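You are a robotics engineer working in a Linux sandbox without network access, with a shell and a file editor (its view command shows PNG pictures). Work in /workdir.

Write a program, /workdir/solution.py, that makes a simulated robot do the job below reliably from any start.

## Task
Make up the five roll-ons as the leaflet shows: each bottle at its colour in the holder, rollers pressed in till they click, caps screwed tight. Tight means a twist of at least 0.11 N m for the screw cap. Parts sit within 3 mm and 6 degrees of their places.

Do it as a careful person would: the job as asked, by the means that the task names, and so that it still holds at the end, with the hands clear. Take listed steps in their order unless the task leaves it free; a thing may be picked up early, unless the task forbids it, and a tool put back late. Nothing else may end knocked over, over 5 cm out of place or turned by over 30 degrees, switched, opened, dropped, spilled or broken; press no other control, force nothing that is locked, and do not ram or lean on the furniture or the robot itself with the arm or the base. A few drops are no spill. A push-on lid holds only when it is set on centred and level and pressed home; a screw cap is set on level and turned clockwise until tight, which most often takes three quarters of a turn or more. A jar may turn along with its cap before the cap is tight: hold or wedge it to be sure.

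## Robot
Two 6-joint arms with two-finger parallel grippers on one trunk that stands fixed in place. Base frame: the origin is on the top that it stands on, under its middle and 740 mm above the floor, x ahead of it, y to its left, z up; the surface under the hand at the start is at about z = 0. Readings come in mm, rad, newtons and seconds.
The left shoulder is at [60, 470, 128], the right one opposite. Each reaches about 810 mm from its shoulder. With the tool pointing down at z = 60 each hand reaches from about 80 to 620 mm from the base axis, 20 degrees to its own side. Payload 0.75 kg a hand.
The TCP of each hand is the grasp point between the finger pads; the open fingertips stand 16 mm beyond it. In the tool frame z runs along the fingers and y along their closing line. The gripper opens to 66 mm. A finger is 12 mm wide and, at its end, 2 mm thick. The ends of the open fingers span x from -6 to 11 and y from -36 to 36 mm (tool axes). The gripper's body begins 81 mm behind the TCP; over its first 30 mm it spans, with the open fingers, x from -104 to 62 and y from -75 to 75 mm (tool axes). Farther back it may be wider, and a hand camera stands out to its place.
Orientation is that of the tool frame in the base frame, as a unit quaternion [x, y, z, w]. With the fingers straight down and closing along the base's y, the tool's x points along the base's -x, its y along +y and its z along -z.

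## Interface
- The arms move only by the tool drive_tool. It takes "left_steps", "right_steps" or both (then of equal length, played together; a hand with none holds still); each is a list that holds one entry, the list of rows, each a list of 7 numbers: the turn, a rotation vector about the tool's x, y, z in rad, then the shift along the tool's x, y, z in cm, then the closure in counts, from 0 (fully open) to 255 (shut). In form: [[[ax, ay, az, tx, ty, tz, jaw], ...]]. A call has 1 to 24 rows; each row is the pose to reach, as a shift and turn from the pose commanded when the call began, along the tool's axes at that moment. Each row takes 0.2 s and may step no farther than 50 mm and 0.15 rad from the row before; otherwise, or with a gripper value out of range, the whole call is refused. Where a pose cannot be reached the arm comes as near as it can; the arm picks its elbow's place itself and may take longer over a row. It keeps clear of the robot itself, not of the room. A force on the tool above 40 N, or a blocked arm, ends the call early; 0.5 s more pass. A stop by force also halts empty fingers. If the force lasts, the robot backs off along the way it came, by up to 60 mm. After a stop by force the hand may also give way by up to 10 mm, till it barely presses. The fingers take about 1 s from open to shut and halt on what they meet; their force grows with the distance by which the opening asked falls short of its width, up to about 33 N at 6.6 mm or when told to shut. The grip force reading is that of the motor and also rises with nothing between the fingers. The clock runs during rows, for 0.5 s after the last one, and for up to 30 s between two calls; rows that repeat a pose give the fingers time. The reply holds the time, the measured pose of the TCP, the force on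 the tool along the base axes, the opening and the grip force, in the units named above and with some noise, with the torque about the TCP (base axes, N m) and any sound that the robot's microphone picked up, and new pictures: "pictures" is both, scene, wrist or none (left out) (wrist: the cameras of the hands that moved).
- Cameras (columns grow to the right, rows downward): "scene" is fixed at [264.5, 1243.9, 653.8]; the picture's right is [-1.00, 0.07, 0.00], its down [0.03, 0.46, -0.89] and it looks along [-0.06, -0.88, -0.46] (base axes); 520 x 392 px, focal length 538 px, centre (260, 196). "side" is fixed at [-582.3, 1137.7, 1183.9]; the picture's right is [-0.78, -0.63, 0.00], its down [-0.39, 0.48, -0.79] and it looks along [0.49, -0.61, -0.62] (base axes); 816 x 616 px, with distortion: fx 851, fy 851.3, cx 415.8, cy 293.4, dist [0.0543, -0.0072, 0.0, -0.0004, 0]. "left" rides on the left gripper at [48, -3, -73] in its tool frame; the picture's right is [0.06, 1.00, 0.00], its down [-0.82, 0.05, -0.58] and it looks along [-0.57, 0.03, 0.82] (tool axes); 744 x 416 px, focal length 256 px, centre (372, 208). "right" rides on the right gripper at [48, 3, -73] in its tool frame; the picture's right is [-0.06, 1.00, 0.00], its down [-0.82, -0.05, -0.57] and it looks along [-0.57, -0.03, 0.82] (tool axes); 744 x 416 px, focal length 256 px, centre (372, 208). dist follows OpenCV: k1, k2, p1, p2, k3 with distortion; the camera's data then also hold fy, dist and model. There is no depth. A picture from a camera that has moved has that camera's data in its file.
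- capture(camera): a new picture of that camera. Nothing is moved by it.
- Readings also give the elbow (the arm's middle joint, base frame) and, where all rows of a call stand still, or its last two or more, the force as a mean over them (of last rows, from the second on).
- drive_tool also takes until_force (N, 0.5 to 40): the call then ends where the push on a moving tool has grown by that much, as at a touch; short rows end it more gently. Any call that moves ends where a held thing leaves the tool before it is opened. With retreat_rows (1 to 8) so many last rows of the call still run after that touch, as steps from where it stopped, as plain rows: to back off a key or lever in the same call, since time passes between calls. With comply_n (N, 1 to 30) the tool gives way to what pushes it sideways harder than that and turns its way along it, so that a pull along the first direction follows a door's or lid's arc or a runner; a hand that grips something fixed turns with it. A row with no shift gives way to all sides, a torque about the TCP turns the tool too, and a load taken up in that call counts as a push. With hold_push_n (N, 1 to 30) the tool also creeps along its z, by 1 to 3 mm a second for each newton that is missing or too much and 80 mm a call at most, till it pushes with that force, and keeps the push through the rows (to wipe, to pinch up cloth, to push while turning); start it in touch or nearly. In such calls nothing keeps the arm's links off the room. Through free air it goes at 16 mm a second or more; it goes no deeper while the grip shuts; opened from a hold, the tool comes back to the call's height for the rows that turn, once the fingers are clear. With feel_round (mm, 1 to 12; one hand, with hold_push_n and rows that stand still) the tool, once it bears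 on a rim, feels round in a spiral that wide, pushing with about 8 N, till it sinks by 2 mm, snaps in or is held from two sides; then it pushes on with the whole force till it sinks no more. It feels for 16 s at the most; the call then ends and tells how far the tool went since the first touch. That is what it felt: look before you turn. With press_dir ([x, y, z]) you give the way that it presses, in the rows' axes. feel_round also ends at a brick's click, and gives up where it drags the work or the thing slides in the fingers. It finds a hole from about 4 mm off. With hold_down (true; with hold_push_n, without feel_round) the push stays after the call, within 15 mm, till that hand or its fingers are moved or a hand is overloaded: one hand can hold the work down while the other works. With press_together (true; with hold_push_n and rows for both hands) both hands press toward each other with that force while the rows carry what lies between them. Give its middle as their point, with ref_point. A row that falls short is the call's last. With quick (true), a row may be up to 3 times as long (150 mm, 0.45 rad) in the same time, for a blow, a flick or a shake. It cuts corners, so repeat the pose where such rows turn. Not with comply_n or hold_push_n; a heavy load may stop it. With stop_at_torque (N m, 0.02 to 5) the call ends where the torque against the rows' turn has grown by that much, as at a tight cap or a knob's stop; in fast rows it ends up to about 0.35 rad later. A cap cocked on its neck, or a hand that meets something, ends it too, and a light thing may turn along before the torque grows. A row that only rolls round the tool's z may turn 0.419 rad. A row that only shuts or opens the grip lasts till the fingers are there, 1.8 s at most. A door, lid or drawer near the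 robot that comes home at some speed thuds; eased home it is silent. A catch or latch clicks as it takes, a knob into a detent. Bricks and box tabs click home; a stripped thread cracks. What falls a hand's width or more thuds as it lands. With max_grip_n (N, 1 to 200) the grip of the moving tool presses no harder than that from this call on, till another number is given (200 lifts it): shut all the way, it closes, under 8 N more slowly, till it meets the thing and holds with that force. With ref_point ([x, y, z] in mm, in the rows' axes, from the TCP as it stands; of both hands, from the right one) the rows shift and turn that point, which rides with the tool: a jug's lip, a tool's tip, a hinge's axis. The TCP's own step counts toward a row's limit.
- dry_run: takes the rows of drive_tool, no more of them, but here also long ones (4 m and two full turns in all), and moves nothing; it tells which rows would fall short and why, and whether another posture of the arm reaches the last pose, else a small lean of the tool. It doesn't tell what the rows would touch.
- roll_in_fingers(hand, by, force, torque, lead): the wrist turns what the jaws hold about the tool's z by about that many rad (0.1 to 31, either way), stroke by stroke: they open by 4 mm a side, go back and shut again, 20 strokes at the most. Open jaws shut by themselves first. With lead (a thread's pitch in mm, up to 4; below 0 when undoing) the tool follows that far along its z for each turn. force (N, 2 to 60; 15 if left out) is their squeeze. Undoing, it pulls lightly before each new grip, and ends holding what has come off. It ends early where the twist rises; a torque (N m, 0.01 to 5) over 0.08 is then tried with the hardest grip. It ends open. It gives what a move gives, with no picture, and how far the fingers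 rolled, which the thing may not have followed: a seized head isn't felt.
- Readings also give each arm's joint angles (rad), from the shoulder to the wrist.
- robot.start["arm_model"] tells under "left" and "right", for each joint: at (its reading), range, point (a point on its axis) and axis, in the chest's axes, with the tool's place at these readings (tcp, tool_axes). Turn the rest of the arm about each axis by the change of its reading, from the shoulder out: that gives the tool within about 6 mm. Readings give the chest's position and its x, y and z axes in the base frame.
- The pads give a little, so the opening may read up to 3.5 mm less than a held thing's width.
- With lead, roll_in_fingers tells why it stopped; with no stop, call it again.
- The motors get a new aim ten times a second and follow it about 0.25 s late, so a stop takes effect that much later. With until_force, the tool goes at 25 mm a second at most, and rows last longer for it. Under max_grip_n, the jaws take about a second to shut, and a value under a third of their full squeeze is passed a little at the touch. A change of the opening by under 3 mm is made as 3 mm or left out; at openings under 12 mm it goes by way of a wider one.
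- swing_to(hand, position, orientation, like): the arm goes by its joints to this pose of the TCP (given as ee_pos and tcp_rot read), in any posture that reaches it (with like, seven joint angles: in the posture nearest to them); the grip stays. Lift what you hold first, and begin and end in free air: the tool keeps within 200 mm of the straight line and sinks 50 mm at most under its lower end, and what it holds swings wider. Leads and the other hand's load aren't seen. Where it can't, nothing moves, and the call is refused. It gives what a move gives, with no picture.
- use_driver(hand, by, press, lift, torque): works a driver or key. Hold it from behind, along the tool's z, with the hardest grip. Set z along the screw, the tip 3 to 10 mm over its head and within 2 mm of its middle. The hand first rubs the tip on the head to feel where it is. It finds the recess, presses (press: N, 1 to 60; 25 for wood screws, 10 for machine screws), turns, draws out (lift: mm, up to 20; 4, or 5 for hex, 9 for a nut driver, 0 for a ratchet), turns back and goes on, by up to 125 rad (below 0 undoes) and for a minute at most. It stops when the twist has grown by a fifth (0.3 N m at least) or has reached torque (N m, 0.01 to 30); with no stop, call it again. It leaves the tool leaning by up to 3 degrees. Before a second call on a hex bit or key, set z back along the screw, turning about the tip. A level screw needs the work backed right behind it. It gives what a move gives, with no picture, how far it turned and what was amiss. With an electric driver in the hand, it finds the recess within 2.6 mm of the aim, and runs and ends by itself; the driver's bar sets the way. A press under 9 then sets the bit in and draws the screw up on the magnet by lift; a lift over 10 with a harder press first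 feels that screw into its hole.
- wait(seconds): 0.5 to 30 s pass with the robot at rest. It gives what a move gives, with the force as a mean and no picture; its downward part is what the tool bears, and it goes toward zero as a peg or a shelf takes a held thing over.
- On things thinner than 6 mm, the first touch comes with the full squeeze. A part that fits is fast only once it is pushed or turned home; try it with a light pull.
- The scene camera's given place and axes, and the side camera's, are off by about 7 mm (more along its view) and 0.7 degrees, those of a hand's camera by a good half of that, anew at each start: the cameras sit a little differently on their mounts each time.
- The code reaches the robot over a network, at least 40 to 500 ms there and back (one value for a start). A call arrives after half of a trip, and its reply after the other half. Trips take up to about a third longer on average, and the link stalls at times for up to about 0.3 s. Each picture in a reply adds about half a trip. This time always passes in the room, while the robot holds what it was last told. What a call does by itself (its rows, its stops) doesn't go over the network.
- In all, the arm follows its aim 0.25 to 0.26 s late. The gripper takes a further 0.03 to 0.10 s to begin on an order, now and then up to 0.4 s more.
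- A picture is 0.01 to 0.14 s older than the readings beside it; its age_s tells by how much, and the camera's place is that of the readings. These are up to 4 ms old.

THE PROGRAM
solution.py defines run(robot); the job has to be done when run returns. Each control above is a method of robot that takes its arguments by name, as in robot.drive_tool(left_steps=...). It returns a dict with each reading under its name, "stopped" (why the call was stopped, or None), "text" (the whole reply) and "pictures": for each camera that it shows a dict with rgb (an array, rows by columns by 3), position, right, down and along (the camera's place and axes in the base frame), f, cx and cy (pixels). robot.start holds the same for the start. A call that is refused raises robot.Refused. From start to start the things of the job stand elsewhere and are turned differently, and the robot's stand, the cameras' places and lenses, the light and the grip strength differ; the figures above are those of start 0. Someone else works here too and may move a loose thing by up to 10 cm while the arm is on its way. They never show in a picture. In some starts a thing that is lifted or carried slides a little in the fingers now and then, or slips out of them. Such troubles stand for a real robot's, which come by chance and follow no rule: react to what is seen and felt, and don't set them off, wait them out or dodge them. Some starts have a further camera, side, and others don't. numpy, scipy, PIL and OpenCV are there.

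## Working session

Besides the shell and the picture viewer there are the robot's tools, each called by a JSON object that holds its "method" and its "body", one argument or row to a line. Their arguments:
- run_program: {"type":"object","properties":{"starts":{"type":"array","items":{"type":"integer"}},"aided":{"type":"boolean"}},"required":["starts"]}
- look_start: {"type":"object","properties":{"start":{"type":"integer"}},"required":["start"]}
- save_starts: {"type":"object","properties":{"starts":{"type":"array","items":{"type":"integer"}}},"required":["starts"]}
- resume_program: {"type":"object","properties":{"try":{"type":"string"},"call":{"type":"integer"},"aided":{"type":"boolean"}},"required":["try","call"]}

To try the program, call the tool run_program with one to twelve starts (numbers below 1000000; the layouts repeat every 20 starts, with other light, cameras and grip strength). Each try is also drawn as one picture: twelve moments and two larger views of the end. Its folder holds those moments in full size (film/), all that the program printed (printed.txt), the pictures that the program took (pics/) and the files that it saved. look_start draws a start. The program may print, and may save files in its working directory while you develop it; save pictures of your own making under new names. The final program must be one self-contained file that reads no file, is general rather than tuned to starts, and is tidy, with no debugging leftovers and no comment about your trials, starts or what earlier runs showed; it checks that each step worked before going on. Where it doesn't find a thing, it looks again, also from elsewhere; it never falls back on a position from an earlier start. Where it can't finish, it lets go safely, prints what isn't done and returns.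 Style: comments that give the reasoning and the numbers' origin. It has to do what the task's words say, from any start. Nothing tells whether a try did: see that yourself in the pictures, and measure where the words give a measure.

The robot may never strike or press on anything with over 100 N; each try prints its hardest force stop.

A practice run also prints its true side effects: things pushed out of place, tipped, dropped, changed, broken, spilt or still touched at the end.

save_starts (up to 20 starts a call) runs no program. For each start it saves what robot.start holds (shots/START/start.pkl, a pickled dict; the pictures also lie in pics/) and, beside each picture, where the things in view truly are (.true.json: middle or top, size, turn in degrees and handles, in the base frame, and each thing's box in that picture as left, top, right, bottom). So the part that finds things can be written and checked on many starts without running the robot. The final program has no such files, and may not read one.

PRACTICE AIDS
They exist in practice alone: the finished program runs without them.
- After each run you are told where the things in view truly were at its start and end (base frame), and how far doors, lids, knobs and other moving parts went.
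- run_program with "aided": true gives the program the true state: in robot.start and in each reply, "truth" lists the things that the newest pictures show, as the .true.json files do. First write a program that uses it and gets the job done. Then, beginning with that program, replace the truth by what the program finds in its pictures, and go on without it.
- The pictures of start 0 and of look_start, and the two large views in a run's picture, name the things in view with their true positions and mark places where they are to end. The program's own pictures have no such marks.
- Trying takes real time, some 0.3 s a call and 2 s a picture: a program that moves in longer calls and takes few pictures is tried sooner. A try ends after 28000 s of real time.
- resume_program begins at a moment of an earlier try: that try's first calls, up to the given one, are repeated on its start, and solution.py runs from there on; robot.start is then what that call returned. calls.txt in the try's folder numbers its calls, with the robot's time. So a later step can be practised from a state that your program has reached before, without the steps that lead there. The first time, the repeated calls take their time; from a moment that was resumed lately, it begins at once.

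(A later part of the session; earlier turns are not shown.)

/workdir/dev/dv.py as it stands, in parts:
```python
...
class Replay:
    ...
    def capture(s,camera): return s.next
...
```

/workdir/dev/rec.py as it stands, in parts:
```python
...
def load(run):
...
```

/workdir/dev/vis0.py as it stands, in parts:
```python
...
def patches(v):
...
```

```bash
cd /workdir
cd dev; cat > p1_arm.py <<'E'
"""Makes up five roll-ons: bottles into the holder, rollers pressed in, caps screwed tight.

The joints are soft and read some degrees off, so nothing is placed by dead reckoning. Each arm is first
calibrated against the holder. After that a part is brought to its place by a hand camera that sees the
part and the place in one picture, and the last millimetres are made by touch.

Lengths are in mm, angles in rad, forces in N.
"""
import copy
import itertools

import cv2
import numpy as np
from scipy.spatial.transform import Rotation


class Trouble(Exception):
    """A step did not work. The hands are cleared and the step is begun again."""


# ---------------------------------------------------------------- geometry

UP = np.array([0.0, 0.0, 1.0])
SIDEWAYS = np.array([0.0, 1.0, 0.0])


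def rot(vector):
    return cv2.Rodrigues(np.asarray(vector, float))[0]


def rotvec(R):
    return Rotation.from_matrix(R).as_rotvec()


def unit(v):
    return v / np.linalg.norm(v, axis=-1, keepdims=True)


def wrap(angle, period=2 * np.pi):
    return (angle + period / 2) % period - period / 2


def apart(a, b):
    """Distance between two points, seen from above."""
    return np.hypot(a[0] - b[0], a[1] - b[1])


def upright(heading, lean=0.0):
    """Tool axes with the fingers down. The hand camera looks towards the heading; the lean is about the
    closing line and, below zero, brings the camera's side down."""
    return rot(UP * heading) @ rot(SIDEWAYS * (np.pi + lean))


def heading_of(R):
    return np.arctan2(-R[0, 1], R[1, 1])


class Pose:
    """A frame: origin p and axes R. Calling it maps points out of the frame."""

    def __init__(self, p=(0, 0, 0), R=np.eye(3)):
        self.p, self.R = np.array(p, float), R

    def __call__(self, points):
        return np.asarray(points) @ self.R.T + self.p

    def __mul__(self, other):
        return Pose(self(other.p), self.R @ other.R)

    def inverse(self):
        return Pose(-self.p @ self.R, self.R.T)

    def raised(self, by):
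        return Pose(self.p + UP * by, self.R)

    def nudged(self, step):
        return Pose(self.p + step[:3], rot(step[3:]) @ self.R)

    def minus(self, other):
        return np.r_[self.p - other.p, rotvec(self.R @ other.R.T)]

    @property
    def yaw(self):
        return np.arctan2(self.R[1, 0], self.R[0, 0])

    @property
    def tilt(self):
        return np.arccos(np.clip(self.R[2, 2], -1, 1))


def standing(p, yaw=0.0):
    return Pose(p, rot(UP * yaw))


# ---------------------------------------------------------------- arms

JOINTS = [0, 1, 3, 4, 5, 6]  # the third of the seven listed joints is fixed
WAIST_STOP = 1.315  # past 1.335 the controller holds the arm back from the trunk
SLACK = np.array([5, 8, 6, 2, 2, 3]) * 1e-3  # how far friction lets each joint trail its command
STIFFNESS = 1.2  # N for each mm that the command lies beyond a contact
FULL_GAP = 66.0


class Arm:
    """Kinematics and straight moves. Angles q are the motors'; the links stand at q + error."""

    def __init__(self, robot, side):
        self.robot, self.side, self.sign = robot, side, 1 if side == 'left' else -1
        model = robot.start['arm_model'][side]
        at, points = np.array(model['at']), np.array(model['point'])
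        self.shoulder = np.round(points[1] + robot.start['chest position'])
        self.upper = np.round((points[3] - points[1]) @ rot(-UP * self.sign * at[0]) @ rot(SIDEWAYS * at[1]))
        self.forearm, self.wrist = np.round(np.linalg.norm([points[3] - points[5], model['tcp'] - points[5]], axis=1))
        self.limits = np.array(model['range'])[JOINTS] + np.outer([0.1, 0.05, 0.1, 0.1, 0.04, 0.05], [1, -1])
        self.limits[0, 1] = WAIST_STOP
        self.error, self.aim, self.jaw, self.sounds = np.zeros(6), None, 0, []
        self.read(robot.start)

    def fk(self, q):
        turn = -self.sign * UP
        upper = rot(turn * q[0]) @ rot(SIDEWAYS * q[1])
        fore = upper @ rot(SIDEWAYS * q[2])
        R = fore @ rot(turn * q[3]) @ rot(SIDEWAYS * q[4]) @ rot(turn * q[5])
        return Pose(self.shoulder + upper @ self.upper + fore[:, 2] * self.forearm + R[:, 2] * self.wrist, R)

    def ik(self, tool):
        """Elbow-up angles, or None. The wrist's axes meet in a point, which fixes the first three."""
        w = tool.p - tool.R[:, 2] * self.wrist - self.shoulder
        a, b, crank = np.linalg.norm(self.upper), self.forearm, np.arctan2(self.upper[0], self.upper[2])
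        cosine = (w @ w - a * a - b * b) / (2 * a * b)
        if abs(cosine) >= 1:
            return None
        bend, waist = np.arccos(cosine), np.arctan2(w[1], w[0])
        shoulder = np.arctan2(np.hypot(w[0], w[1]), w[2]) - np.arctan2(b * np.sin(bend), a + b * cosine) - crank
        M = (rot(UP * waist) @ rot(SIDEWAYS * (shoulder + bend + crank))).T @ tool.R
        return np.array([-self.sign * waist, shoulder, bend + crank, -self.sign * np.arctan2(M[1, 2], M[0, 2]),
                         np.arccos(np.clip(M[2, 2], -1, 1)), -self.sign * np.arctan2(M[2, 1], -M[2, 0])])

    def solve(self, tool):
        """Motor angles within their limits for a true pose, or None."""
        q = self.ik(tool)
        if q is None:
            return None
        q = wrap(q - self.error)
        return q if np.all((q > self.limits[:, 0]) & (q < self.limits[:, 1])) else None

    def reaches(self, tool, spare=6.0):
        """Reach ends at full stretch and at the waist's stop; keep some spare towards both."""
        out = np.r_[unit(tool.p[:2] - self.shoulder[:2]), 0]
        further = Pose(tool.p + spare * (out - self.sign * np.cross(UP, out)), tool.R)
        return self.solve(tool) is not None and self.solve(further) is not None

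    def eased(self, tool):
        """The same point, with the tool tipped by as little as it takes to reach it."""
        out = np.r_[unit(tool.p[:2] - self.shoulder[:2]), 0]
        axes = np.cross(out, UP), -self.sign * out, unit(np.cross(out, UP) - self.sign * out)
        for tip, axis, turn in itertools.product(np.arange(0, 0.61, 0.03), axes, (0, 0.2, -0.2)):
            tipped = Pose(tool.p, rot(axis * tip) @ rot(UP * turn) @ tool.R)
            if self.reaches(tipped, 2.0):
                return tipped
        raise Trouble('a place is out of reach')

    def read(self, reply):
        """Takes in a reply. The angles come from the pose, which is given more finely than they are."""
        told = Pose(reply[self.side + '_ee_pos'], Rotation.from_quat(reply[self.side + '_tcp_rot']).as_matrix())
        self.q = self.ik(told)
        self.aim = self.q if self.aim is None else self.q + np.clip(self.aim - self.q, -SLACK, SLACK)
        self.gap, self.force = reply[self.side + '_finger_gap'], np.array(reply[self.side + '_wrist_force'])
        self.stopped = reply.get('stopped')
        self.sounds.append(str(reply.get('heard', '')))

    @property
    def tool(self):
        return self.fk(self.q + self.error)

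    def play(self, aims, **options):
        """One call that takes the command through these motor angles."""
        start = self.fk(self.aim).inverse()
        steps = [start * self.fk(aim) for aim in aims]
        rows = [[*map(float, rotvec(step.R)), *map(float, step.p / 10), self.jaw] for step in steps]
        reply = self.robot.drive_tool(**{self.side + '_steps': [rows]}, **options)
        self.aim = aims[-1]
        self.read(reply)

    def line(self, goal, step):
        """Motor angles along a straight line. The tool turns about the vertical, the way that the wrist's
        range allows, so that what it carries stays upright."""
        a, b = self.tool, self.fk(goal + self.error)
        about = self.sign * (goal[5] - self.q[5] - goal[0] + self.q[0])
        spin = about + wrap(heading_of(b.R) - heading_of(a.R) - about)
        rest = rotvec(rot(-UP * spin) @ b.R @ a.R.T)
        count = int(max(np.linalg.norm(b.p - a.p) / step, (abs(spin) + np.linalg.norm(rest)) / 0.12)) + 1
        path = []
        for t in np.arange(1, count + 1) / count:
            rough = self.q + t * (goal - self.q)
            exact = self.ik(Pose(a.p + t * (b.p - a.p), rot(UP * spin * t) @ rot(rest * t) @ a.R))
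            path.append(rough if exact is None else np.clip(rough + wrap(exact - self.error - rough), *self.limits.T))
        return path

    def follow(self, path, **options):
        """Runs through the path with each joint's command ahead by its slack, so that the joint arrives."""
        before, lead, aims = self.q, self.aim - self.q, [self.aim]
        for q in path:
            lead = np.where(np.abs(q - before) > 0.0008 / len(path), np.sign(q - before) * SLACK, lead)
            step = self.fk(q + lead).minus(self.fk(aims[-1]))
            parts = int(max(np.linalg.norm(step[:3]) / 45, np.linalg.norm(step[3:]) / 0.14)) + 1  # a row's limits
            aims += list(np.linspace(aims[-1], q + lead, parts + 1)[1:])
            before = q
        for first in range(1, len(aims), 22):
            self.play(aims[first:first + 22], **options)
            if self.stopped:
                return

    def move(self, tool, step=30.0, within=None, **options):
        """Straight to a true pose, step mm a row. Stick-slip leaves about 0.7 mm, anew with each try,
        so with 'within' the move is repeated till it is that near."""
        goal = self.solve(tool)
        if goal is None:
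            raise Trouble('a place is out of reach')
        for _ in range(6 if within else 1):
            self.follow(self.line(goal, step), **options)
            if self.stopped and not options:
                raise Trouble('a move was stopped: %s' % self.stopped)
            if self.stopped or not within or np.linalg.norm((self.tool.p - tool.p) * [1, 1, 0.5]) < within:
                return

    def set_jaw(self, gap):
        """The opening for the moves that follow."""
        self.jaw = int(round(255 * (1 - gap / FULL_GAP)))

    def grip(self, gap):
        self.set_jaw(gap)
        self.play([self.aim] * 2)

    def relax(self):
        """Takes a downward push off. Left on, it would drive the hand down as the fingers open."""
        height = self.tool.p[2]
        for _ in range(5):
            if self.force[2] < 3.5 or self.tool.p[2] > height + 0.7:
                return
            self.play([self.ik(self.fk(self.aim).raised(min(self.force[2] / STIFFNESS, 10.0)))])
E
cat > t1.py <<'E'
import pickle,time
from p1_arm import *
from rec import load
L=load('010_start0'); 
class R0: pass
r=R0(); r.start=L[0][2]
for side in('left','right'):
    A=Arm(r,side); print(A.shoulder,A.upper,A.forearm,A.wrist); d=[]
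    for n,k,rep in L[1:]:
        if n=='drive_tool': A.read(rep); d.append(A.q-np.array(rep[side+'_joint angles'])[JOINTS]); assert np.abs(A.fk(A.q).p-rep[side+'_ee_pos']).max()<1e-6
    print(np.mean(d,0).round(4),np.std(d,0).round(4))
t=time.time()
for i in range(1000): A.reaches(A.tool)
print(time.time()-t)
print(upright(0.3,0.2)-rot(UP*.3)@rot([0,.2,0])@np.diag([-1,1,-1.]))
E
python t1.py
```

```text
[ 60. 470. 128.] [ 60.   0. 300.] 300.0 200.0
[-0.0001 -0.0017  0.0009 -0.0001  0.001   0.0006] [0.0009 0.0009 0.001  0.0012 0.0012 0.0015]
[  60. -470.  128.] [ 60.   0. 300.] 300.0 200.0
[ 0.0003 -0.0018  0.0008 -0.     -0.0007 -0.0006] [0.0007 0.0009 0.0004 0.0007 0.0005 0.0006]
0.16495323181152344
[[ 0.00000000e+00  0.00000000e+00 -5.55111512e-17]
 [ 0.00000000e+00  0.00000000e+00 -2.08166817e-17]
 [ 5.55111512e-17  0.00000000e+00  0.00000000e+00]]
```

```bash
cd /workdir/dev; cat > p2_see.py <<'E'
from p1_arm import *  # DEV
# ---------------------------------------------------------------- the things

# All sizes were measured in hand-camera pictures. The holder's frame lies on the table under its middle,
# with x along the pockets in the order of their colour patches.
COLOURS = 'red', 'yellow', 'green', 'blue', 'purple'
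HOLDER_LENGTH, HOLDER_WIDTH, HOLDER_TOP = 296.0, 76.0, 32.0
PITCH, POCKET, POCKET_Y, POCKET_FLOOR, PATCH_Y = 58.0, 34.7, 5.85, 8.0, -24.6
THREAD_LEAD, THREAD_TURN = 2.45, 6 * np.pi  # a cap sinks 7.4 mm in three turns


def ring(radius, z, count=40):
    a = np.arange(count) * 2 * np.pi / count
    return np.c_[radius * np.cos(a), radius * np.sin(a), np.full(count, z)]


def square(half, corner, z):
    corners = ring(corner, z, 20) @ rot(UP * np.pi / 20).T
    return corners + np.sign(corners) * [half - corner, half - corner, 0]


class Kind:
    """A kind of part, in a frame at the middle of its foot.

    solids: convex hulls that make up its outline; rim: radius and height of a circle seen from above;
    feet: heights it may stand at (tray 4, rack 11, table 0); hold: height of the grip, which the fingertips
    pass by 6 mm; mouth and seat: height of its foot over the bottle's when it enters and when it is home.
    """

    def __init__(self, name, width, solids, rim, feet, hold, mouth, seat):
        self.name, self.width, self.solids, self.rim, self.feet = name, width, solids, rim, feet
        self.hold, self.mouth, self.seat = hold, mouth, seat
        self.height = max(solid[:, 2].max() for solid in solids)
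        self.opening = width + 14  # room for a 3 mm miss, yet clear of the neighbours

    def grasp(self, foot, heading, lean):
        R = upright(heading, lean)
        return Pose(foot + UP * self.hold - R[:, 2] * 10, R)

    def edges(self, view, pose):
        return [(*silhouette(view, pose, self.solids), any_edge, 0.0), (*circle(view, pose, *self.rim), any_edge, 0.0)]


BOTTLE = Kind('bottle', 32.0, [np.vstack([square(16, 5, 1), square(16, 5, 54), ring(10.5, 58)]),
                               np.vstack([ring(10.5, 58), ring(10.5, 72)])],
              rim=(8.0, 72.0), feet=(4, 0), hold=38.0, mouth=HOLDER_TOP - POCKET_FLOOR, seat=0.0)
ROLLER = Kind('roller', 19.0, [np.vstack([ring(9.5, 9), ring(9.5, 19.2), ring(7.3, 22.5)]),
                               np.vstack([ring(6.4 * np.cos(a), 20.6 + 6.4 * np.sin(a)) for a in (0.3, 0.6, 0.9, 1.2, 1.5)])],
              rim=(7.3, 22.5), feet=(11, 0, 4), hold=17.0, mouth=72.0, seat=63.0)
CAP = Kind('cap', 28.8, [np.vstack([ring(14.4, 0), ring(14.4, 32.7), ring(13.3, 34.6)])],
           rim=(13.3, 34.6), feet=(4, 0), hold=18.0, mouth=90.0, seat=60.0)
KINDS = BOTTLE, ROLLER, CAP  # the leaflet's order


def stack(count):
    """The solids of a roll-on that has its first 'count' parts, in the bottle's frame."""
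    return [solid + UP * kind.seat for kind in KINDS[:count] for solid in kind.solids]


# ---------------------------------------------------------------- fitting outlines to pictures

def hsv(rgb):
    return np.moveaxis(cv2.cvtColor(np.float32(rgb) / 255, cv2.COLOR_RGB2HSV), -1, 0)


def colour_of(rgb):
    """Index into COLOURS for each pixel, or -1. The bands are wide enough for the cameras' colour casts."""
    h, s, v = hsv(rgb)
    bands = [(s > 0.55) & ((h < 16) | (h > 345)), (s > 0.62) & (h > 28) & (h < 60), (s > 0.35) & (h > 80) & (h < 150),
             (s > 0.35) & (h > 190) & (h < 240), (s > 0.25) & (h > 255) & (h < 325)]
    return np.select([band & (v > 0.08) for band in bands], range(5), -1)


class View:
    """A picture, its camera's pose, and a mask of the pixels that nothing known stands in front of."""

    def __init__(self, picture, camera):
        self.image = cv2.GaussianBlur(np.float32(picture['rgb']), (0, 0), 0.7)
        self.f, self.centre, self.camera = picture['f'], np.array([picture['cx'], picture['cy']]) - 0.5, camera
        self.free = np.zeros(self.image.shape[:2], np.uint8)
        self.free[3:-3, 3:-3] = 1

    def placed(self, camera):
        """The same picture with another camera pose and a mask of its own."""
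        view = copy.copy(self)
        view.camera, view.free = camera, self.free.copy()
        return view

    def project(self, points):
        c = (points - self.camera.p) @ self.camera.R
        return c[..., :2] / np.maximum(c[..., 2:], 5.0) * self.f + self.centre

    def on_plane(self, uv, z):
        uv = np.atleast_2d(uv)
        rays = np.c_[(uv - self.centre) / self.f, np.ones(len(uv))] @ self.camera.R.T
        return self.camera.p + rays * (z - self.camera.p[2]) / np.minimum(rays[:, 2:], -0.05)

    def sample(self, uv, image=None):
        uv = np.float32(uv)
        return cv2.remap(self.image if image is None else image, uv[..., 0], uv[..., 1], cv2.INTER_LINEAR)

    def sees(self, uv):
        return self.sample(uv if uv.ndim == 3 else uv[None], self.free).reshape(uv.shape[:-1]) > 0

    def colours(self, points):
        """The colours at those of the points that are in sight, as a picture of one row."""
        uv = self.project(points)
        return self.sample(uv[None])[:, self.sees(uv)]

    def hide(self, points):
        hull = np.int32(cv2.convexHull(np.float32(self.project(points))))
        cv2.fillPoly(self.free, [hull], 0)
        cv2.polylines(self.free, [hull], True, 0, 5)


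# An outline is a list of (model points, their normals in the picture, gate, bias in pixels).
# The gate says from the colours just inside and outside whether an edge can be the one meant.

def any_edge(inside, outside):
    return np.ones(inside.shape[:-1], bool)


def normals(view, pose, points, along):
    t = unit(view.project(pose(points + 0.01 * along)) - view.project(pose(points)) + 1e-9)
    return np.c_[-t[:, 1], t[:, 0]]


def circle(view, pose, radius, z):
    points = ring(radius, z)
    return points, normals(view, pose, points, np.cross(UP, points))


def rectangle(view, pose, middle, size, counts):
    points, along = [], []
    for nx, ny in ((1, 0), (-1, 0), (0, 1), (0, -1)):
        length, count = (size[1], counts[0]) if nx else (size[0], counts[1])
        for t in np.linspace(-1, 1, count) * (length / 2 - 2):
            points.append(np.add(middle, [nx * size[0] / 2 - ny * t, ny * size[1] / 2 + nx * t, 0]))
            along.append([-ny, nx, 0])
    return np.array(points), normals(view, pose, np.array(points), np.array(along))


def silhouette(view, pose, solids):
    """Points about 3 pixels apart round the joint outline of some convex solids."""
    flats = [np.float32(view.project(pose(solid))) for solid in solids]
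    hulls = [cv2.convexHull(flat, returnPoints=False)[:, 0] for flat in flats]
    points, outward = [], []
    for k, solid in enumerate(solids):
        loop = np.r_[hulls[k], hulls[k][0]]
        sides = np.diff(flats[k][loop], axis=0)
        way = np.r_[0, np.cumsum(np.linalg.norm(sides, axis=1))]
        at = np.linspace(0, way[-1], int(np.clip(way[-1] / 3, 24, 150)), endpoint=False)
        i = np.searchsorted(way, at, 'right') - 1
        share = ((at - way[i]) / (way[i + 1] - way[i]))[:, None]
        found = solid[loop[i]] * (1 - share) + solid[loop[i + 1]] * share
        keep = np.ones(len(found), bool)
        for other in set(range(len(solids))) - {k}:
            keep &= [cv2.pointPolygonTest(flats[other][hulls[other]], (float(u), float(v)), True) < -1
                     for u, v in view.project(pose(found))]
        points.append(found[keep])
        outward.append(unit(sides[i][keep])[:, ::-1] * [1, -1])
    return np.vstack(points), np.vstack(outward)


def find_edges(view, uv, normal, width, gate):
    """The best edge within 'width' pixels along each normal: its offset, whether there is one, its strength."""
    steps = np.arange(-width - 3, width + 3.01, 0.5)
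    line = uv[:, None] + steps[None, :, None] * normal[:, None]
    beside = normal[:, None, ::-1] * [1, -1]
    profile = (view.sample(line) + view.sample(line + beside) + view.sample(line - beside)) / 3
    strength = np.linalg.norm(profile[:, 7:-5] - profile[:, 5:-7], axis=2)
    ok = np.zeros_like(strength, bool)
    ok[:, 1:-1] = (strength[:, 1:-1] >= strength[:, :-2]) & (strength[:, 1:-1] > strength[:, 2:])
    ok &= gate(profile[:, :-12], profile[:, 12:]) & view.sees(line[:, 6:-6]) & (strength > 3)
    steps = steps[6:-6]
    best = np.argmax(ok * np.sqrt(strength) / (1 + (steps / (1.5 * width)) ** 2), axis=1)
    row, i = np.arange(len(uv)), np.clip(best, 1, len(steps) - 2)
    a, b, c = strength[row, i - 1], strength[row, i], strength[row, i + 1]
    return steps[i] + 0.25 * (a - c) / np.minimum(a - 2 * b + c, -1e-6), ok[row, best], b


def fit(view, outline, prior, sigma, widths, start=None):
    """The pose at which an outline lies best on the picture's edges, held to the prior by sigma (three
    shifts, three turns). The search narrows through 'widths'. The pose carries how many points found an edge
    within a pixel (count), their share of those in sight (support), and the fit's information matrix."""
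    pose, pull = (start or prior).nudged(np.zeros(6)), np.diag(1 / np.square(sigma))
    for width in widths:
        pieces = []
        for points, normal, gate, bias in outline(view, pose):
            if len(points):
                uv = view.project(pose(points))
                shift, found, strength = find_edges(view, uv + bias * normal, normal, width, gate)
                pieces.append((points, normal, np.sum(uv * normal, axis=1) + shift, found, strength, view.sees(uv)))
        points, normal, target, found, strength, seen = map(np.concatenate, zip(*pieces))

        def miss(trial):
            return np.sum(view.project(trial(points)) * normal, axis=1) - target

        for _ in range(3):
            r = miss(pose)
            J = np.array([(miss(pose.nudged(step * 1e-4)) - r) / 1e-4 for step in np.eye(6)]).T
            weight = found * strength / (strength + 6) / (1 + (r / (0.3 * width)) ** 2) ** 1.5
            info = J.T @ (J * weight[:, None])
            pose = pose.nudged(-np.linalg.solve(info + pull, J.T @ (weight * r) + pull @ pose.minus(prior)))
    pose.count = int(np.sum(found & seen & (np.abs(miss(pose)) < 1.0)))
    pose.support, pose.info = pose.count / max(seen.sum(), 0.5 * len(seen)), info
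    return pose


def best_of(poses):
    return max(poses, key=lambda pose: pose.support)


# ---------------------------------------------------------------- outlines

# Three straight edges of a finger's tip as its own camera sees them (tool frame, the +y finger, shut).
FINGER_EDGES = np.array([[[8.66, 3.11, 13.6], [14.67, 15.75, -16.0]], [[5.5, 0.0, 16.3], [0.0, 0.08, 15.6]],
                         [[-2.78, 0.37, 12.6], [-18.57, 4.68, -31.6]]])
# Two hulls that cover a finger in that camera's picture.
FINGER_HULLS = (np.array([[8.2, 0, 16.5], [8.2, 2.2, 16.5], [-1.6, 0, 16], [17.5, 21.5, -29], [-25, 6.5, -50],
                          [-25, 40, -50], [17.5, 8, -29]]),
                np.array([[17.5, 8, -29], [22, 30, -36], [20, 80, -30], [-25, 6.5, -50], [-25, 80, -50],
                          [25, 10, -60], [25, 80, -60], [0, 8, -75]]))


def finger_outline(gap):
    def black_on_light(inside, outside):
        return (inside.mean(-1) < np.minimum(0.5 * outside.mean(-1), 65)) & (outside.mean(-1) > 45)

    def outline(view, pose):
        pieces = []
        for sign, ((a, b), count, way) in itertools.product((1, -1), zip(FINGER_EDGES, (16, 6, 16), (-1, 1, 1))):
            points = (np.linspace(a, b, count) + SIDEWAYS * gap / 2) * [1, sign, 1]
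            pieces.append((points, normals(view, pose, points, (b - a) * [1, sign, 1] * sign * way), black_on_light, 0.0))
        return pieces
    return outline


def patch_outline(view, pose):
    def gate(k):
        return lambda inside, outside: (colour_of(inside) == k) & (colour_of(outside) < 0) & (outside.max(-1) > 40)
    return [(*rectangle(view, pose, [(k - 2) * PITCH, PATCH_Y, HOLDER_TOP + 0.45], (32, 15), (6, 12)), gate(k), 0.0)
            for k in range(5)]


def holder_outline(view, pose):
    """The patches, the top's rim and the pockets, whose chamfered edges show half a pixel inside."""
    def plain(inside, outside):
        return (colour_of(inside) < 0) & (colour_of(outside) < 0) & (np.minimum(inside.max(-1), outside.max(-1)) > 38)
    rim = (*rectangle(view, pose, UP * HOLDER_TOP, (HOLDER_LENGTH, HOLDER_WIDTH), (16, 50)), plain, 0.0)
    pockets = [(*rectangle(view, pose, [(k - 2) * PITCH, POCKET_Y, HOLDER_TOP], (POCKET, POCKET), (8, 8)), plain, -0.55)
               for k in range(5)]
    return patch_outline(view, pose) + [rim] + pockets


def stack_outline(count):
    """What stands out of the holder of a roll-on that has its first 'count' parts."""
    def outline(view, pose):
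        top = KINDS[count - 1]
        points, normal = silhouette(view, pose, stack(count))
        shown = points[:, 2] > BOTTLE.mouth + 4
        pieces = [(points[shown], normal[shown]), circle(view, pose, top.rim[0], top.rim[1] + top.seat)]
        if top is not BOTTLE:
            pieces.append(silhouette(view, pose, [solid + UP * top.seat for solid in top.solids]))
        return [(*piece, any_edge, 0.0) for piece in pieces]
    return outline


# ---------------------------------------------------------------- finding things

def blobs(mask, least):
    mask = cv2.morphologyEx(np.uint8(mask), cv2.MORPH_OPEN, np.ones((3, 3)))
    contours = cv2.findContours(mask, cv2.RETR_EXTERNAL, cv2.CHAIN_APPROX_NONE)[0]
    return [np.float32(contour[:, 0]) for contour in contours if cv2.contourArea(contour) >= least]


def spot_holder(view):
    """A rough pose from the longest row of 32 x 15 mm patches in the right order, or None."""
    colours, marks, row = colour_of(view.image), [], []
    for k in range(5):
        for contour in blobs(colours == k, 40):
            flat = np.float32(view.on_plane(contour, HOLDER_TOP)[:, :2])
            middle, (a, b), angle = cv2.minAreaRect(flat)
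            if 24 < max(a, b) < 42 and 10 < min(a, b) < 21 and cv2.contourArea(flat) > 0.75 * a * b:
                marks.append((k, np.array(middle), np.radians(angle + 90 * (a < b))))
    for (k, middle, angle), (k2, middle2, _) in itertools.combinations(marks, 2):
        step = (middle2 - middle) / max(k2 - k, 1e-3)
        if 48 < np.linalg.norm(step) < 70 and abs(np.sin(angle - np.arctan2(step[1], step[0]))) < 0.3:
            row = max(row, [mark for mark in marks if apart(middle + (mark[0] - k) * step, mark[1]) < 9], key=len)
    if len(row) < 2:
        return None
    step, middle = np.polyfit([mark[0] - 2 for mark in row], [mark[1] for mark in row], 1)
    R = rot(UP * np.arctan2(step[1], step[0]))
    middle = view.camera.p + (np.r_[middle, HOLDER_TOP] - view.camera.p) * PITCH / np.linalg.norm(step)
    return Pose(middle - R @ [0, PATCH_Y, HOLDER_TOP], R)


def fit_holder(view, guess, tilt=0.003, height=1.0):
    """The holder's pose near a guess. The patches can't be mistaken, so they go first if enough is seen of them."""
    level, sigma = standing([*guess.p[:2], 0], guess.yaw), [20, 20, height, tilt, tilt, 0.1]
    pose = fit(view, patch_outline, level, sigma, (10, 6, 3), guess)
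    if pose.count < 30:
        pose = fit(view, holder_outline, level, [3, 3, height, tilt, tilt, 0.01], (5, 3), guess)
    return fit(view, holder_outline, level, sigma, (2.5, 2, 2), pose)


def fit_standing(view, kind, guess, spread, widths):
    return fit(view, kind.edges, standing(guess.p, guess.yaw), [spread, spread, 1, 0.003, 0.003, 0.1 if kind is BOTTLE else 1e-3], widths)


def rough_bottles(view, colour):
    """Upright bottles fitted to the blobs of a colour that have about a bottle's size."""
    def gate(inside, outside):
        return (colour_of(inside) == colour) & (colour_of(outside) != colour)

    def outline(view, pose):
        return [(*silhouette(view, pose, BOTTLE.solids), gate, 0.0)]

    for contour in blobs((colour_of(view.image) == colour) & (view.free > 0), 150):
        moments = cv2.moments(cv2.convexHull(contour))
        p = view.on_plane(np.array([moments['m10'], moments['m01']]) / moments['m00'], 46)[0]
        if 500 < moments['m00'] * ((p - view.camera.p) @ view.camera.R[:, 2] / view.f) ** 2 < 5000:
            yield best_of(fit(view, outline, standing([*p[:2], BOTTLE.feet[0]], yaw), [8, 8, 1, 0.003, 0.003, 0.3],
                              (12, 8, 5, 3, 2)) for yaw in np.arange(4) * np.pi / 8)


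def rough_rings(view, radius, z):
    """Middles of level circles at height z: places where the edges all round point at the middle."""
    scale = max(0.5, (view.camera.p[2] - z) / 300)
    grid = np.arange(-260, 261) * scale
    middle = view.on_plane(view.centre - [0, 90], z)[0]
    xs, ys = np.meshgrid(middle[0] + grid, middle[1] + grid)
    uv = view.project(np.dstack([xs, ys, np.full(xs.shape, z)]))
    flat, free = view.sample(uv), cv2.erode(view.sample(uv, view.free), np.ones((3, 3)))
    gx, gy = cv2.Sobel(flat, -1, 1, 0) / 8, cv2.Sobel(flat, -1, 0, 1) / 8
    weight = free / (np.sum(gx * gx + gy * gy, axis=2) + 9.0)
    reach = int(radius / scale) + 3
    kx, ky = np.meshgrid(*[np.arange(-reach, reach + 1)] * 2)
    band, angle = np.exp(-0.5 * ((np.hypot(kx, ky) - radius / scale) / 0.9) ** 2), 2 * np.arctan2(ky, kx)
    score = (cv2.filter2D(np.sum(gx * gx - gy * gy, axis=2) * weight, -1, band * np.cos(angle))
             + cv2.filter2D(np.sum(2 * gx * gy, axis=2) * weight, -1, band * np.sin(angle))) / band.sum()
    peaks = np.argwhere((score == cv2.dilate(score, np.ones((2 * reach + 1,) * 2))) & (score > 0.25))
    return [np.array([xs[i, j], ys[i, j], z]) for i, j in sorted(peaks, key=lambda ij: -score[tuple(ij)])[:14]]


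def looks_like(view, kind, pose, colour):
    """Whether the colours within a fitted outline are the part's."""
    return True


def spot(view, kind, colour):
    """The parts of a kind that stand in the picture. Each is tried at every height it may stand at,
    along its line of sight; its size in the picture decides."""
    if kind is BOTTLE:
        mark, rough = 40.0, [(pose.p + UP * 40, pose.yaw) for pose in rough_bottles(view, colour)]
    else:
        radius, mark = (14.0, 34.0) if kind is CAP else (6.5, 21.5)  # the cap's top; the ball in its socket
        rough = [(p, 0.0) for p in rough_rings(view, radius, mark + np.mean(kind.feet))]
    parts = []
    for p, yaw in rough:
        guesses = [standing(view.on_plane(view.project(p), foot + mark)[0] - UP * mark, yaw) for foot in kind.feet]
        part = best_of(fit_standing(view, kind, guess, 3, (3, 2, 2)) for guess in guesses)
        if part.support > 0.5 and looks_like(view, kind, part, colour):
            parts.append(part)
    return parts
E
cat > p3_hand.py <<'E'
from p2_see import *  # DEV
# ---------------------------------------------------------------- hands

# The hand cameras' nominal poses in the tool frame; each start's own are found from the fingertips.
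MOUNTS = {'left': Pose([47.6, -3.0, -72.9], rot([-0.4900, -0.4619, 1.4592])),
          'right': Pose([47.8, 3.0, -73.2], rot([-0.4690, -0.4978, 1.5740]))}
TRAVEL_HEIGHT = 175.0  # a carried bottle's foot then passes 25 mm over a capped one


def hand_hull(gap):
    """Points on the parts of the hand that come down lowest: fingers, camera and the body's underside."""
    fingers = [[x, sign * (gap / 2 + y), z] for sign in (1, -1) for z, y, xs in
               ((16, 2, (-2, 8)), (-4, 11, (-8, 12)), (-24, 19, (-15, 17)), (-50, 26, (-25, 0, 20))) for x in xs]
    camera = [[x, y, z] for x, z in ((65, -61), (48, -73)) for y in (-22, 0, 22)]
    body = [[x, y, -81] for x in np.linspace(-104, 62, 9) for y in np.linspace(-75, 75, 8)]
    return np.array(fingers + camera + body)


class Hand(Arm):
    """An arm with its camera. 'kind' and 'held' tell what it carries and where that is in the tool frame."""

    def __init__(self, robot, side):
        super().__init__(robot, side)
        self.mount, self.kind, self.held = MOUNTS[side], None, None

    def look(self):
        picture = self.robot.capture(camera=self.side)['pictures'][self.side]
        view = View(picture, self.tool * self.mount)
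        for hull, sign in itertools.product(FINGER_HULLS, (1, -1)):
            view.hide(self.tool((hull + SIDEWAYS * self.gap / 2) * [1, sign, 1]))
        return view

    def find_mount(self, view):
        """Where the camera sits, from where it sees the open fingertips."""
        own = view.placed(MOUNTS[self.side])
        own.free[3:-3, 3:-3] = 1
        fingers = fit(own, finger_outline(self.gap), Pose(), [5, 5, 5, 0.006, 0.006, 0.006], (30, 20, 10, 5, 3, 2))
        return fingers.inverse() * own.camera, fingers.support

    def travel(self, tool):
        """To a pose, or as near to its axes as the arm gets: up, across and down."""
        here = self.tool
        if apart(tool.p, here.p) > 15 or np.linalg.norm(tool.minus(here)[3:]) > 0.5:
            for end in (here, tool):
                if end.p[2] < TRAVEL_HEIGHT - 10:
                    self.move(self.eased(Pose([*end.p[:2], TRAVEL_HEIGHT], end.R)))
        self.move(self.eased(tool))

    def park(self):
        """Out of the other hand's way."""
        if self.tool.p[1] * self.sign < 290 or self.tool.p[2] < TRAVEL_HEIGHT - 10:
            self.travel(Pose([250, self.sign * 330, 200], upright(-self.sign * np.pi / 2)))

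    def close_on(self, kind, part):
        """Shuts the fingers, which centre and square the part between them."""
        self.grip(0)
        if not kind.width - 3.5 < self.gap < kind.width + 1:  # the pads give by up to 3.5 mm
            self.grip(kind.opening)
            raise Trouble('the fingers did not shut on the %s' % kind.name)
        self.kind, self.held = kind, self.tool.inverse() * standing(part.p, heading_of(self.tool.R))
        self.held.p[1] = 0

    def let_go(self):
        self.relax()
        self.grip(self.kind.opening)
        self.kind = None

    def see_held(self, view):
        """Fits the carried part anew, as it may have slid down, and hides it in the view. Returns its pose."""
        own, down = view.placed(self.mount), -self.held.R[:, 2]
        self.held = best_of(fit(own, self.kind.edges, Pose(self.held.p + down * slid, self.held.R),
                                [1.0, 0.5, 3, 0.01, 0.03, 0.005], (6, 3, 2)) for slid in np.arange(0, self.kind.hold, 5))
        part = self.tool * self.held
        for solid in self.kind.solids:
            view.hide(part(solid))
        return part

    def pose_for(self, foot, yaw):
        """The tool pose at which the carried part stands upright at foot."""
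        return standing(foot, yaw) * self.held.inverse()
E
cat > t2.py <<'E'
import sys,pickle,time,glob
from p3_hand import *
from rec import load,unpack
for run in ('005_start8','005_start11','005_start14','010_start0','012_start0'):
    L=load(run); print(run,len(L),sum(1 for l in L if l[2] and not isinstance(l[2],str) and l[2].get('pictures')),sum(1 for l in L if l[2] and not isinstance(l[2],str) and l[2].get('truth')))
print(pickle.load(open('cal.pkl','rb')).keys() if 0 else '')
E
python t2.py; cat ../runs/005_start8/solution.py; cat c1.py
```

```text
005_start8 282 47 248
005_start11 341 63 305
005_start14 300 63 264
010_start0 182 37 182
012_start0 59 20 59

import numpy as np, sys
sys.path.insert(0,'/workdir/dev')
from rec import Rec
from core import *
def run(robot):
    robot=Rec(robot); rng=np.random.default_rng(2); T=robot.start['truth']
    H=[t for t in T if 'holder' in t['name']][0]
    c=np.array(H['centre'][:2]); a=np.radians(H['yaw']); u=np.array([np.cos(a),np.sin(a)])
    A={h:Arm(robot,h) for h in ('left','right')}
    A['right'].move([250,-330,230],DOWN)
    for h,arm in A.items():
        sg=1 if h=='left' else -1
        arm.move([280,sg*40,200],DOWN)
        n=0; yaws=np.linspace(-2.9,1.2,16)*sg
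        while n<16:
            p=np.r_[c+u*rng.uniform(-100,100)+rng.uniform(-30,30,2),rng.uniform(95,170)]
            R=upright(yaws[n],rng.uniform(-0.1,0.4)*(n%2))
            if p[0]>320 or np.linalg.norm(p[:2])<210 or np.linalg.norm(p[:2]-arm.shoulder[:2])>560 or arm.solve(p,R) is None: continue
            n0=robot.n
            arm.move(p,R,within=0.7); robot.note('miss',h,robot.n-n0,arm.pose()[0]-p); robot.capture(camera=h); n+=1
        arm.move([*arm.pose()[0][:2],200],DOWN)
        arm.move([170,sg*150,120],upright(sg*1.0,0.3))
        robot.note('fingers',h)
        for g in (66,56,46,36,26,16,0,66):
            arm.grip(g); arm.read(robot.wait(seconds=1)); robot.capture(camera=h)
        robot.note('parts',h)
        arm.move([200,sg*250,200],DOWN)
        if h=='left':
            t=[t for t in T if 'green' in t['name']][0]; y=np.radians(t['yaw']+90); f=np.array([np.cos(y),np.sin(y),0]); p=np.r_[t['centre'][:2],0]
            for back,z,lean in ((0,130,0),(0,100,0),(-30,100,0.2),(40,90,-0.1),(45,60,-0.2),(45,40,-0.3)):
                if back>0: arm.move(p-back*f+[0,0,110],upright(y,lean))
                arm.move(p-back*f+[0,0,z],upright(y,lean),within=1.5); robot.capture(camera=h)
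            arm.move(p-45*f+[0,0,150],upright(y,lean))
        else:
            for nm in ('ball roller','screw cap'):
                t=sorted([t for t in T if nm in t['name']],key=lambda t:t['centre'][1])[-2]; p=np.r_[t['centre'][:2],0]
                for back,z,lean in ((0,100,0),(0,65,0),(-30,70,0.2),(30,65,-0.3)):
                    arm.move(p+[-back,0,z],upright(0,lean),within=1.5); robot.capture(camera=h)
        arm.move([250,sg*330,230],DOWN)
import pickle,json,numpy as np
from core import *
class F: pass
r=F(); r.start=pickle.load(open('../shots/0/start.pkl','rb'))
L=Arm(r,'left')
print(L.limits.round(2).tolist())
for z in (40,60,80,100,120,140,170,200):
    row=[]
    for lean in (0,0.1,0.2,0.3):
        d=400
        while True:
            q=L.solve(np.array([60+d*np.cos(-1),470+d*np.sin(-1),z]),upright(-1,-lean))
            if q is None: break
            q0=q; d+=2
        row.append((d-2,round(q0[2],2),round(q0[4],2)))
    print(z,row)
for s in range(20):
    T={}
    for c in ('scene','side','left','right'):
        try:
            for t in json.load(open(f'../shots/{s}/pics/000_{c}.true.json'))['things']: T[t['name']]=t
        except FileNotFoundError: pass
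    H=T['capping holder']; R=rot(UP*np.radians(H['yaw']))
    P=np.array([R@[(k-2)*58,5.85,0]+H['centre'] for k in range(5)])[:,:2]
    print(s,H['centre'][:2],H['yaw'],'L',np.hypot(*(P-[60,470]).T).round().astype(int),'R',np.hypot(*(P-[60,-470]).T).round().astype(int),'post',int(np.hypot(*P.T).min()))
```

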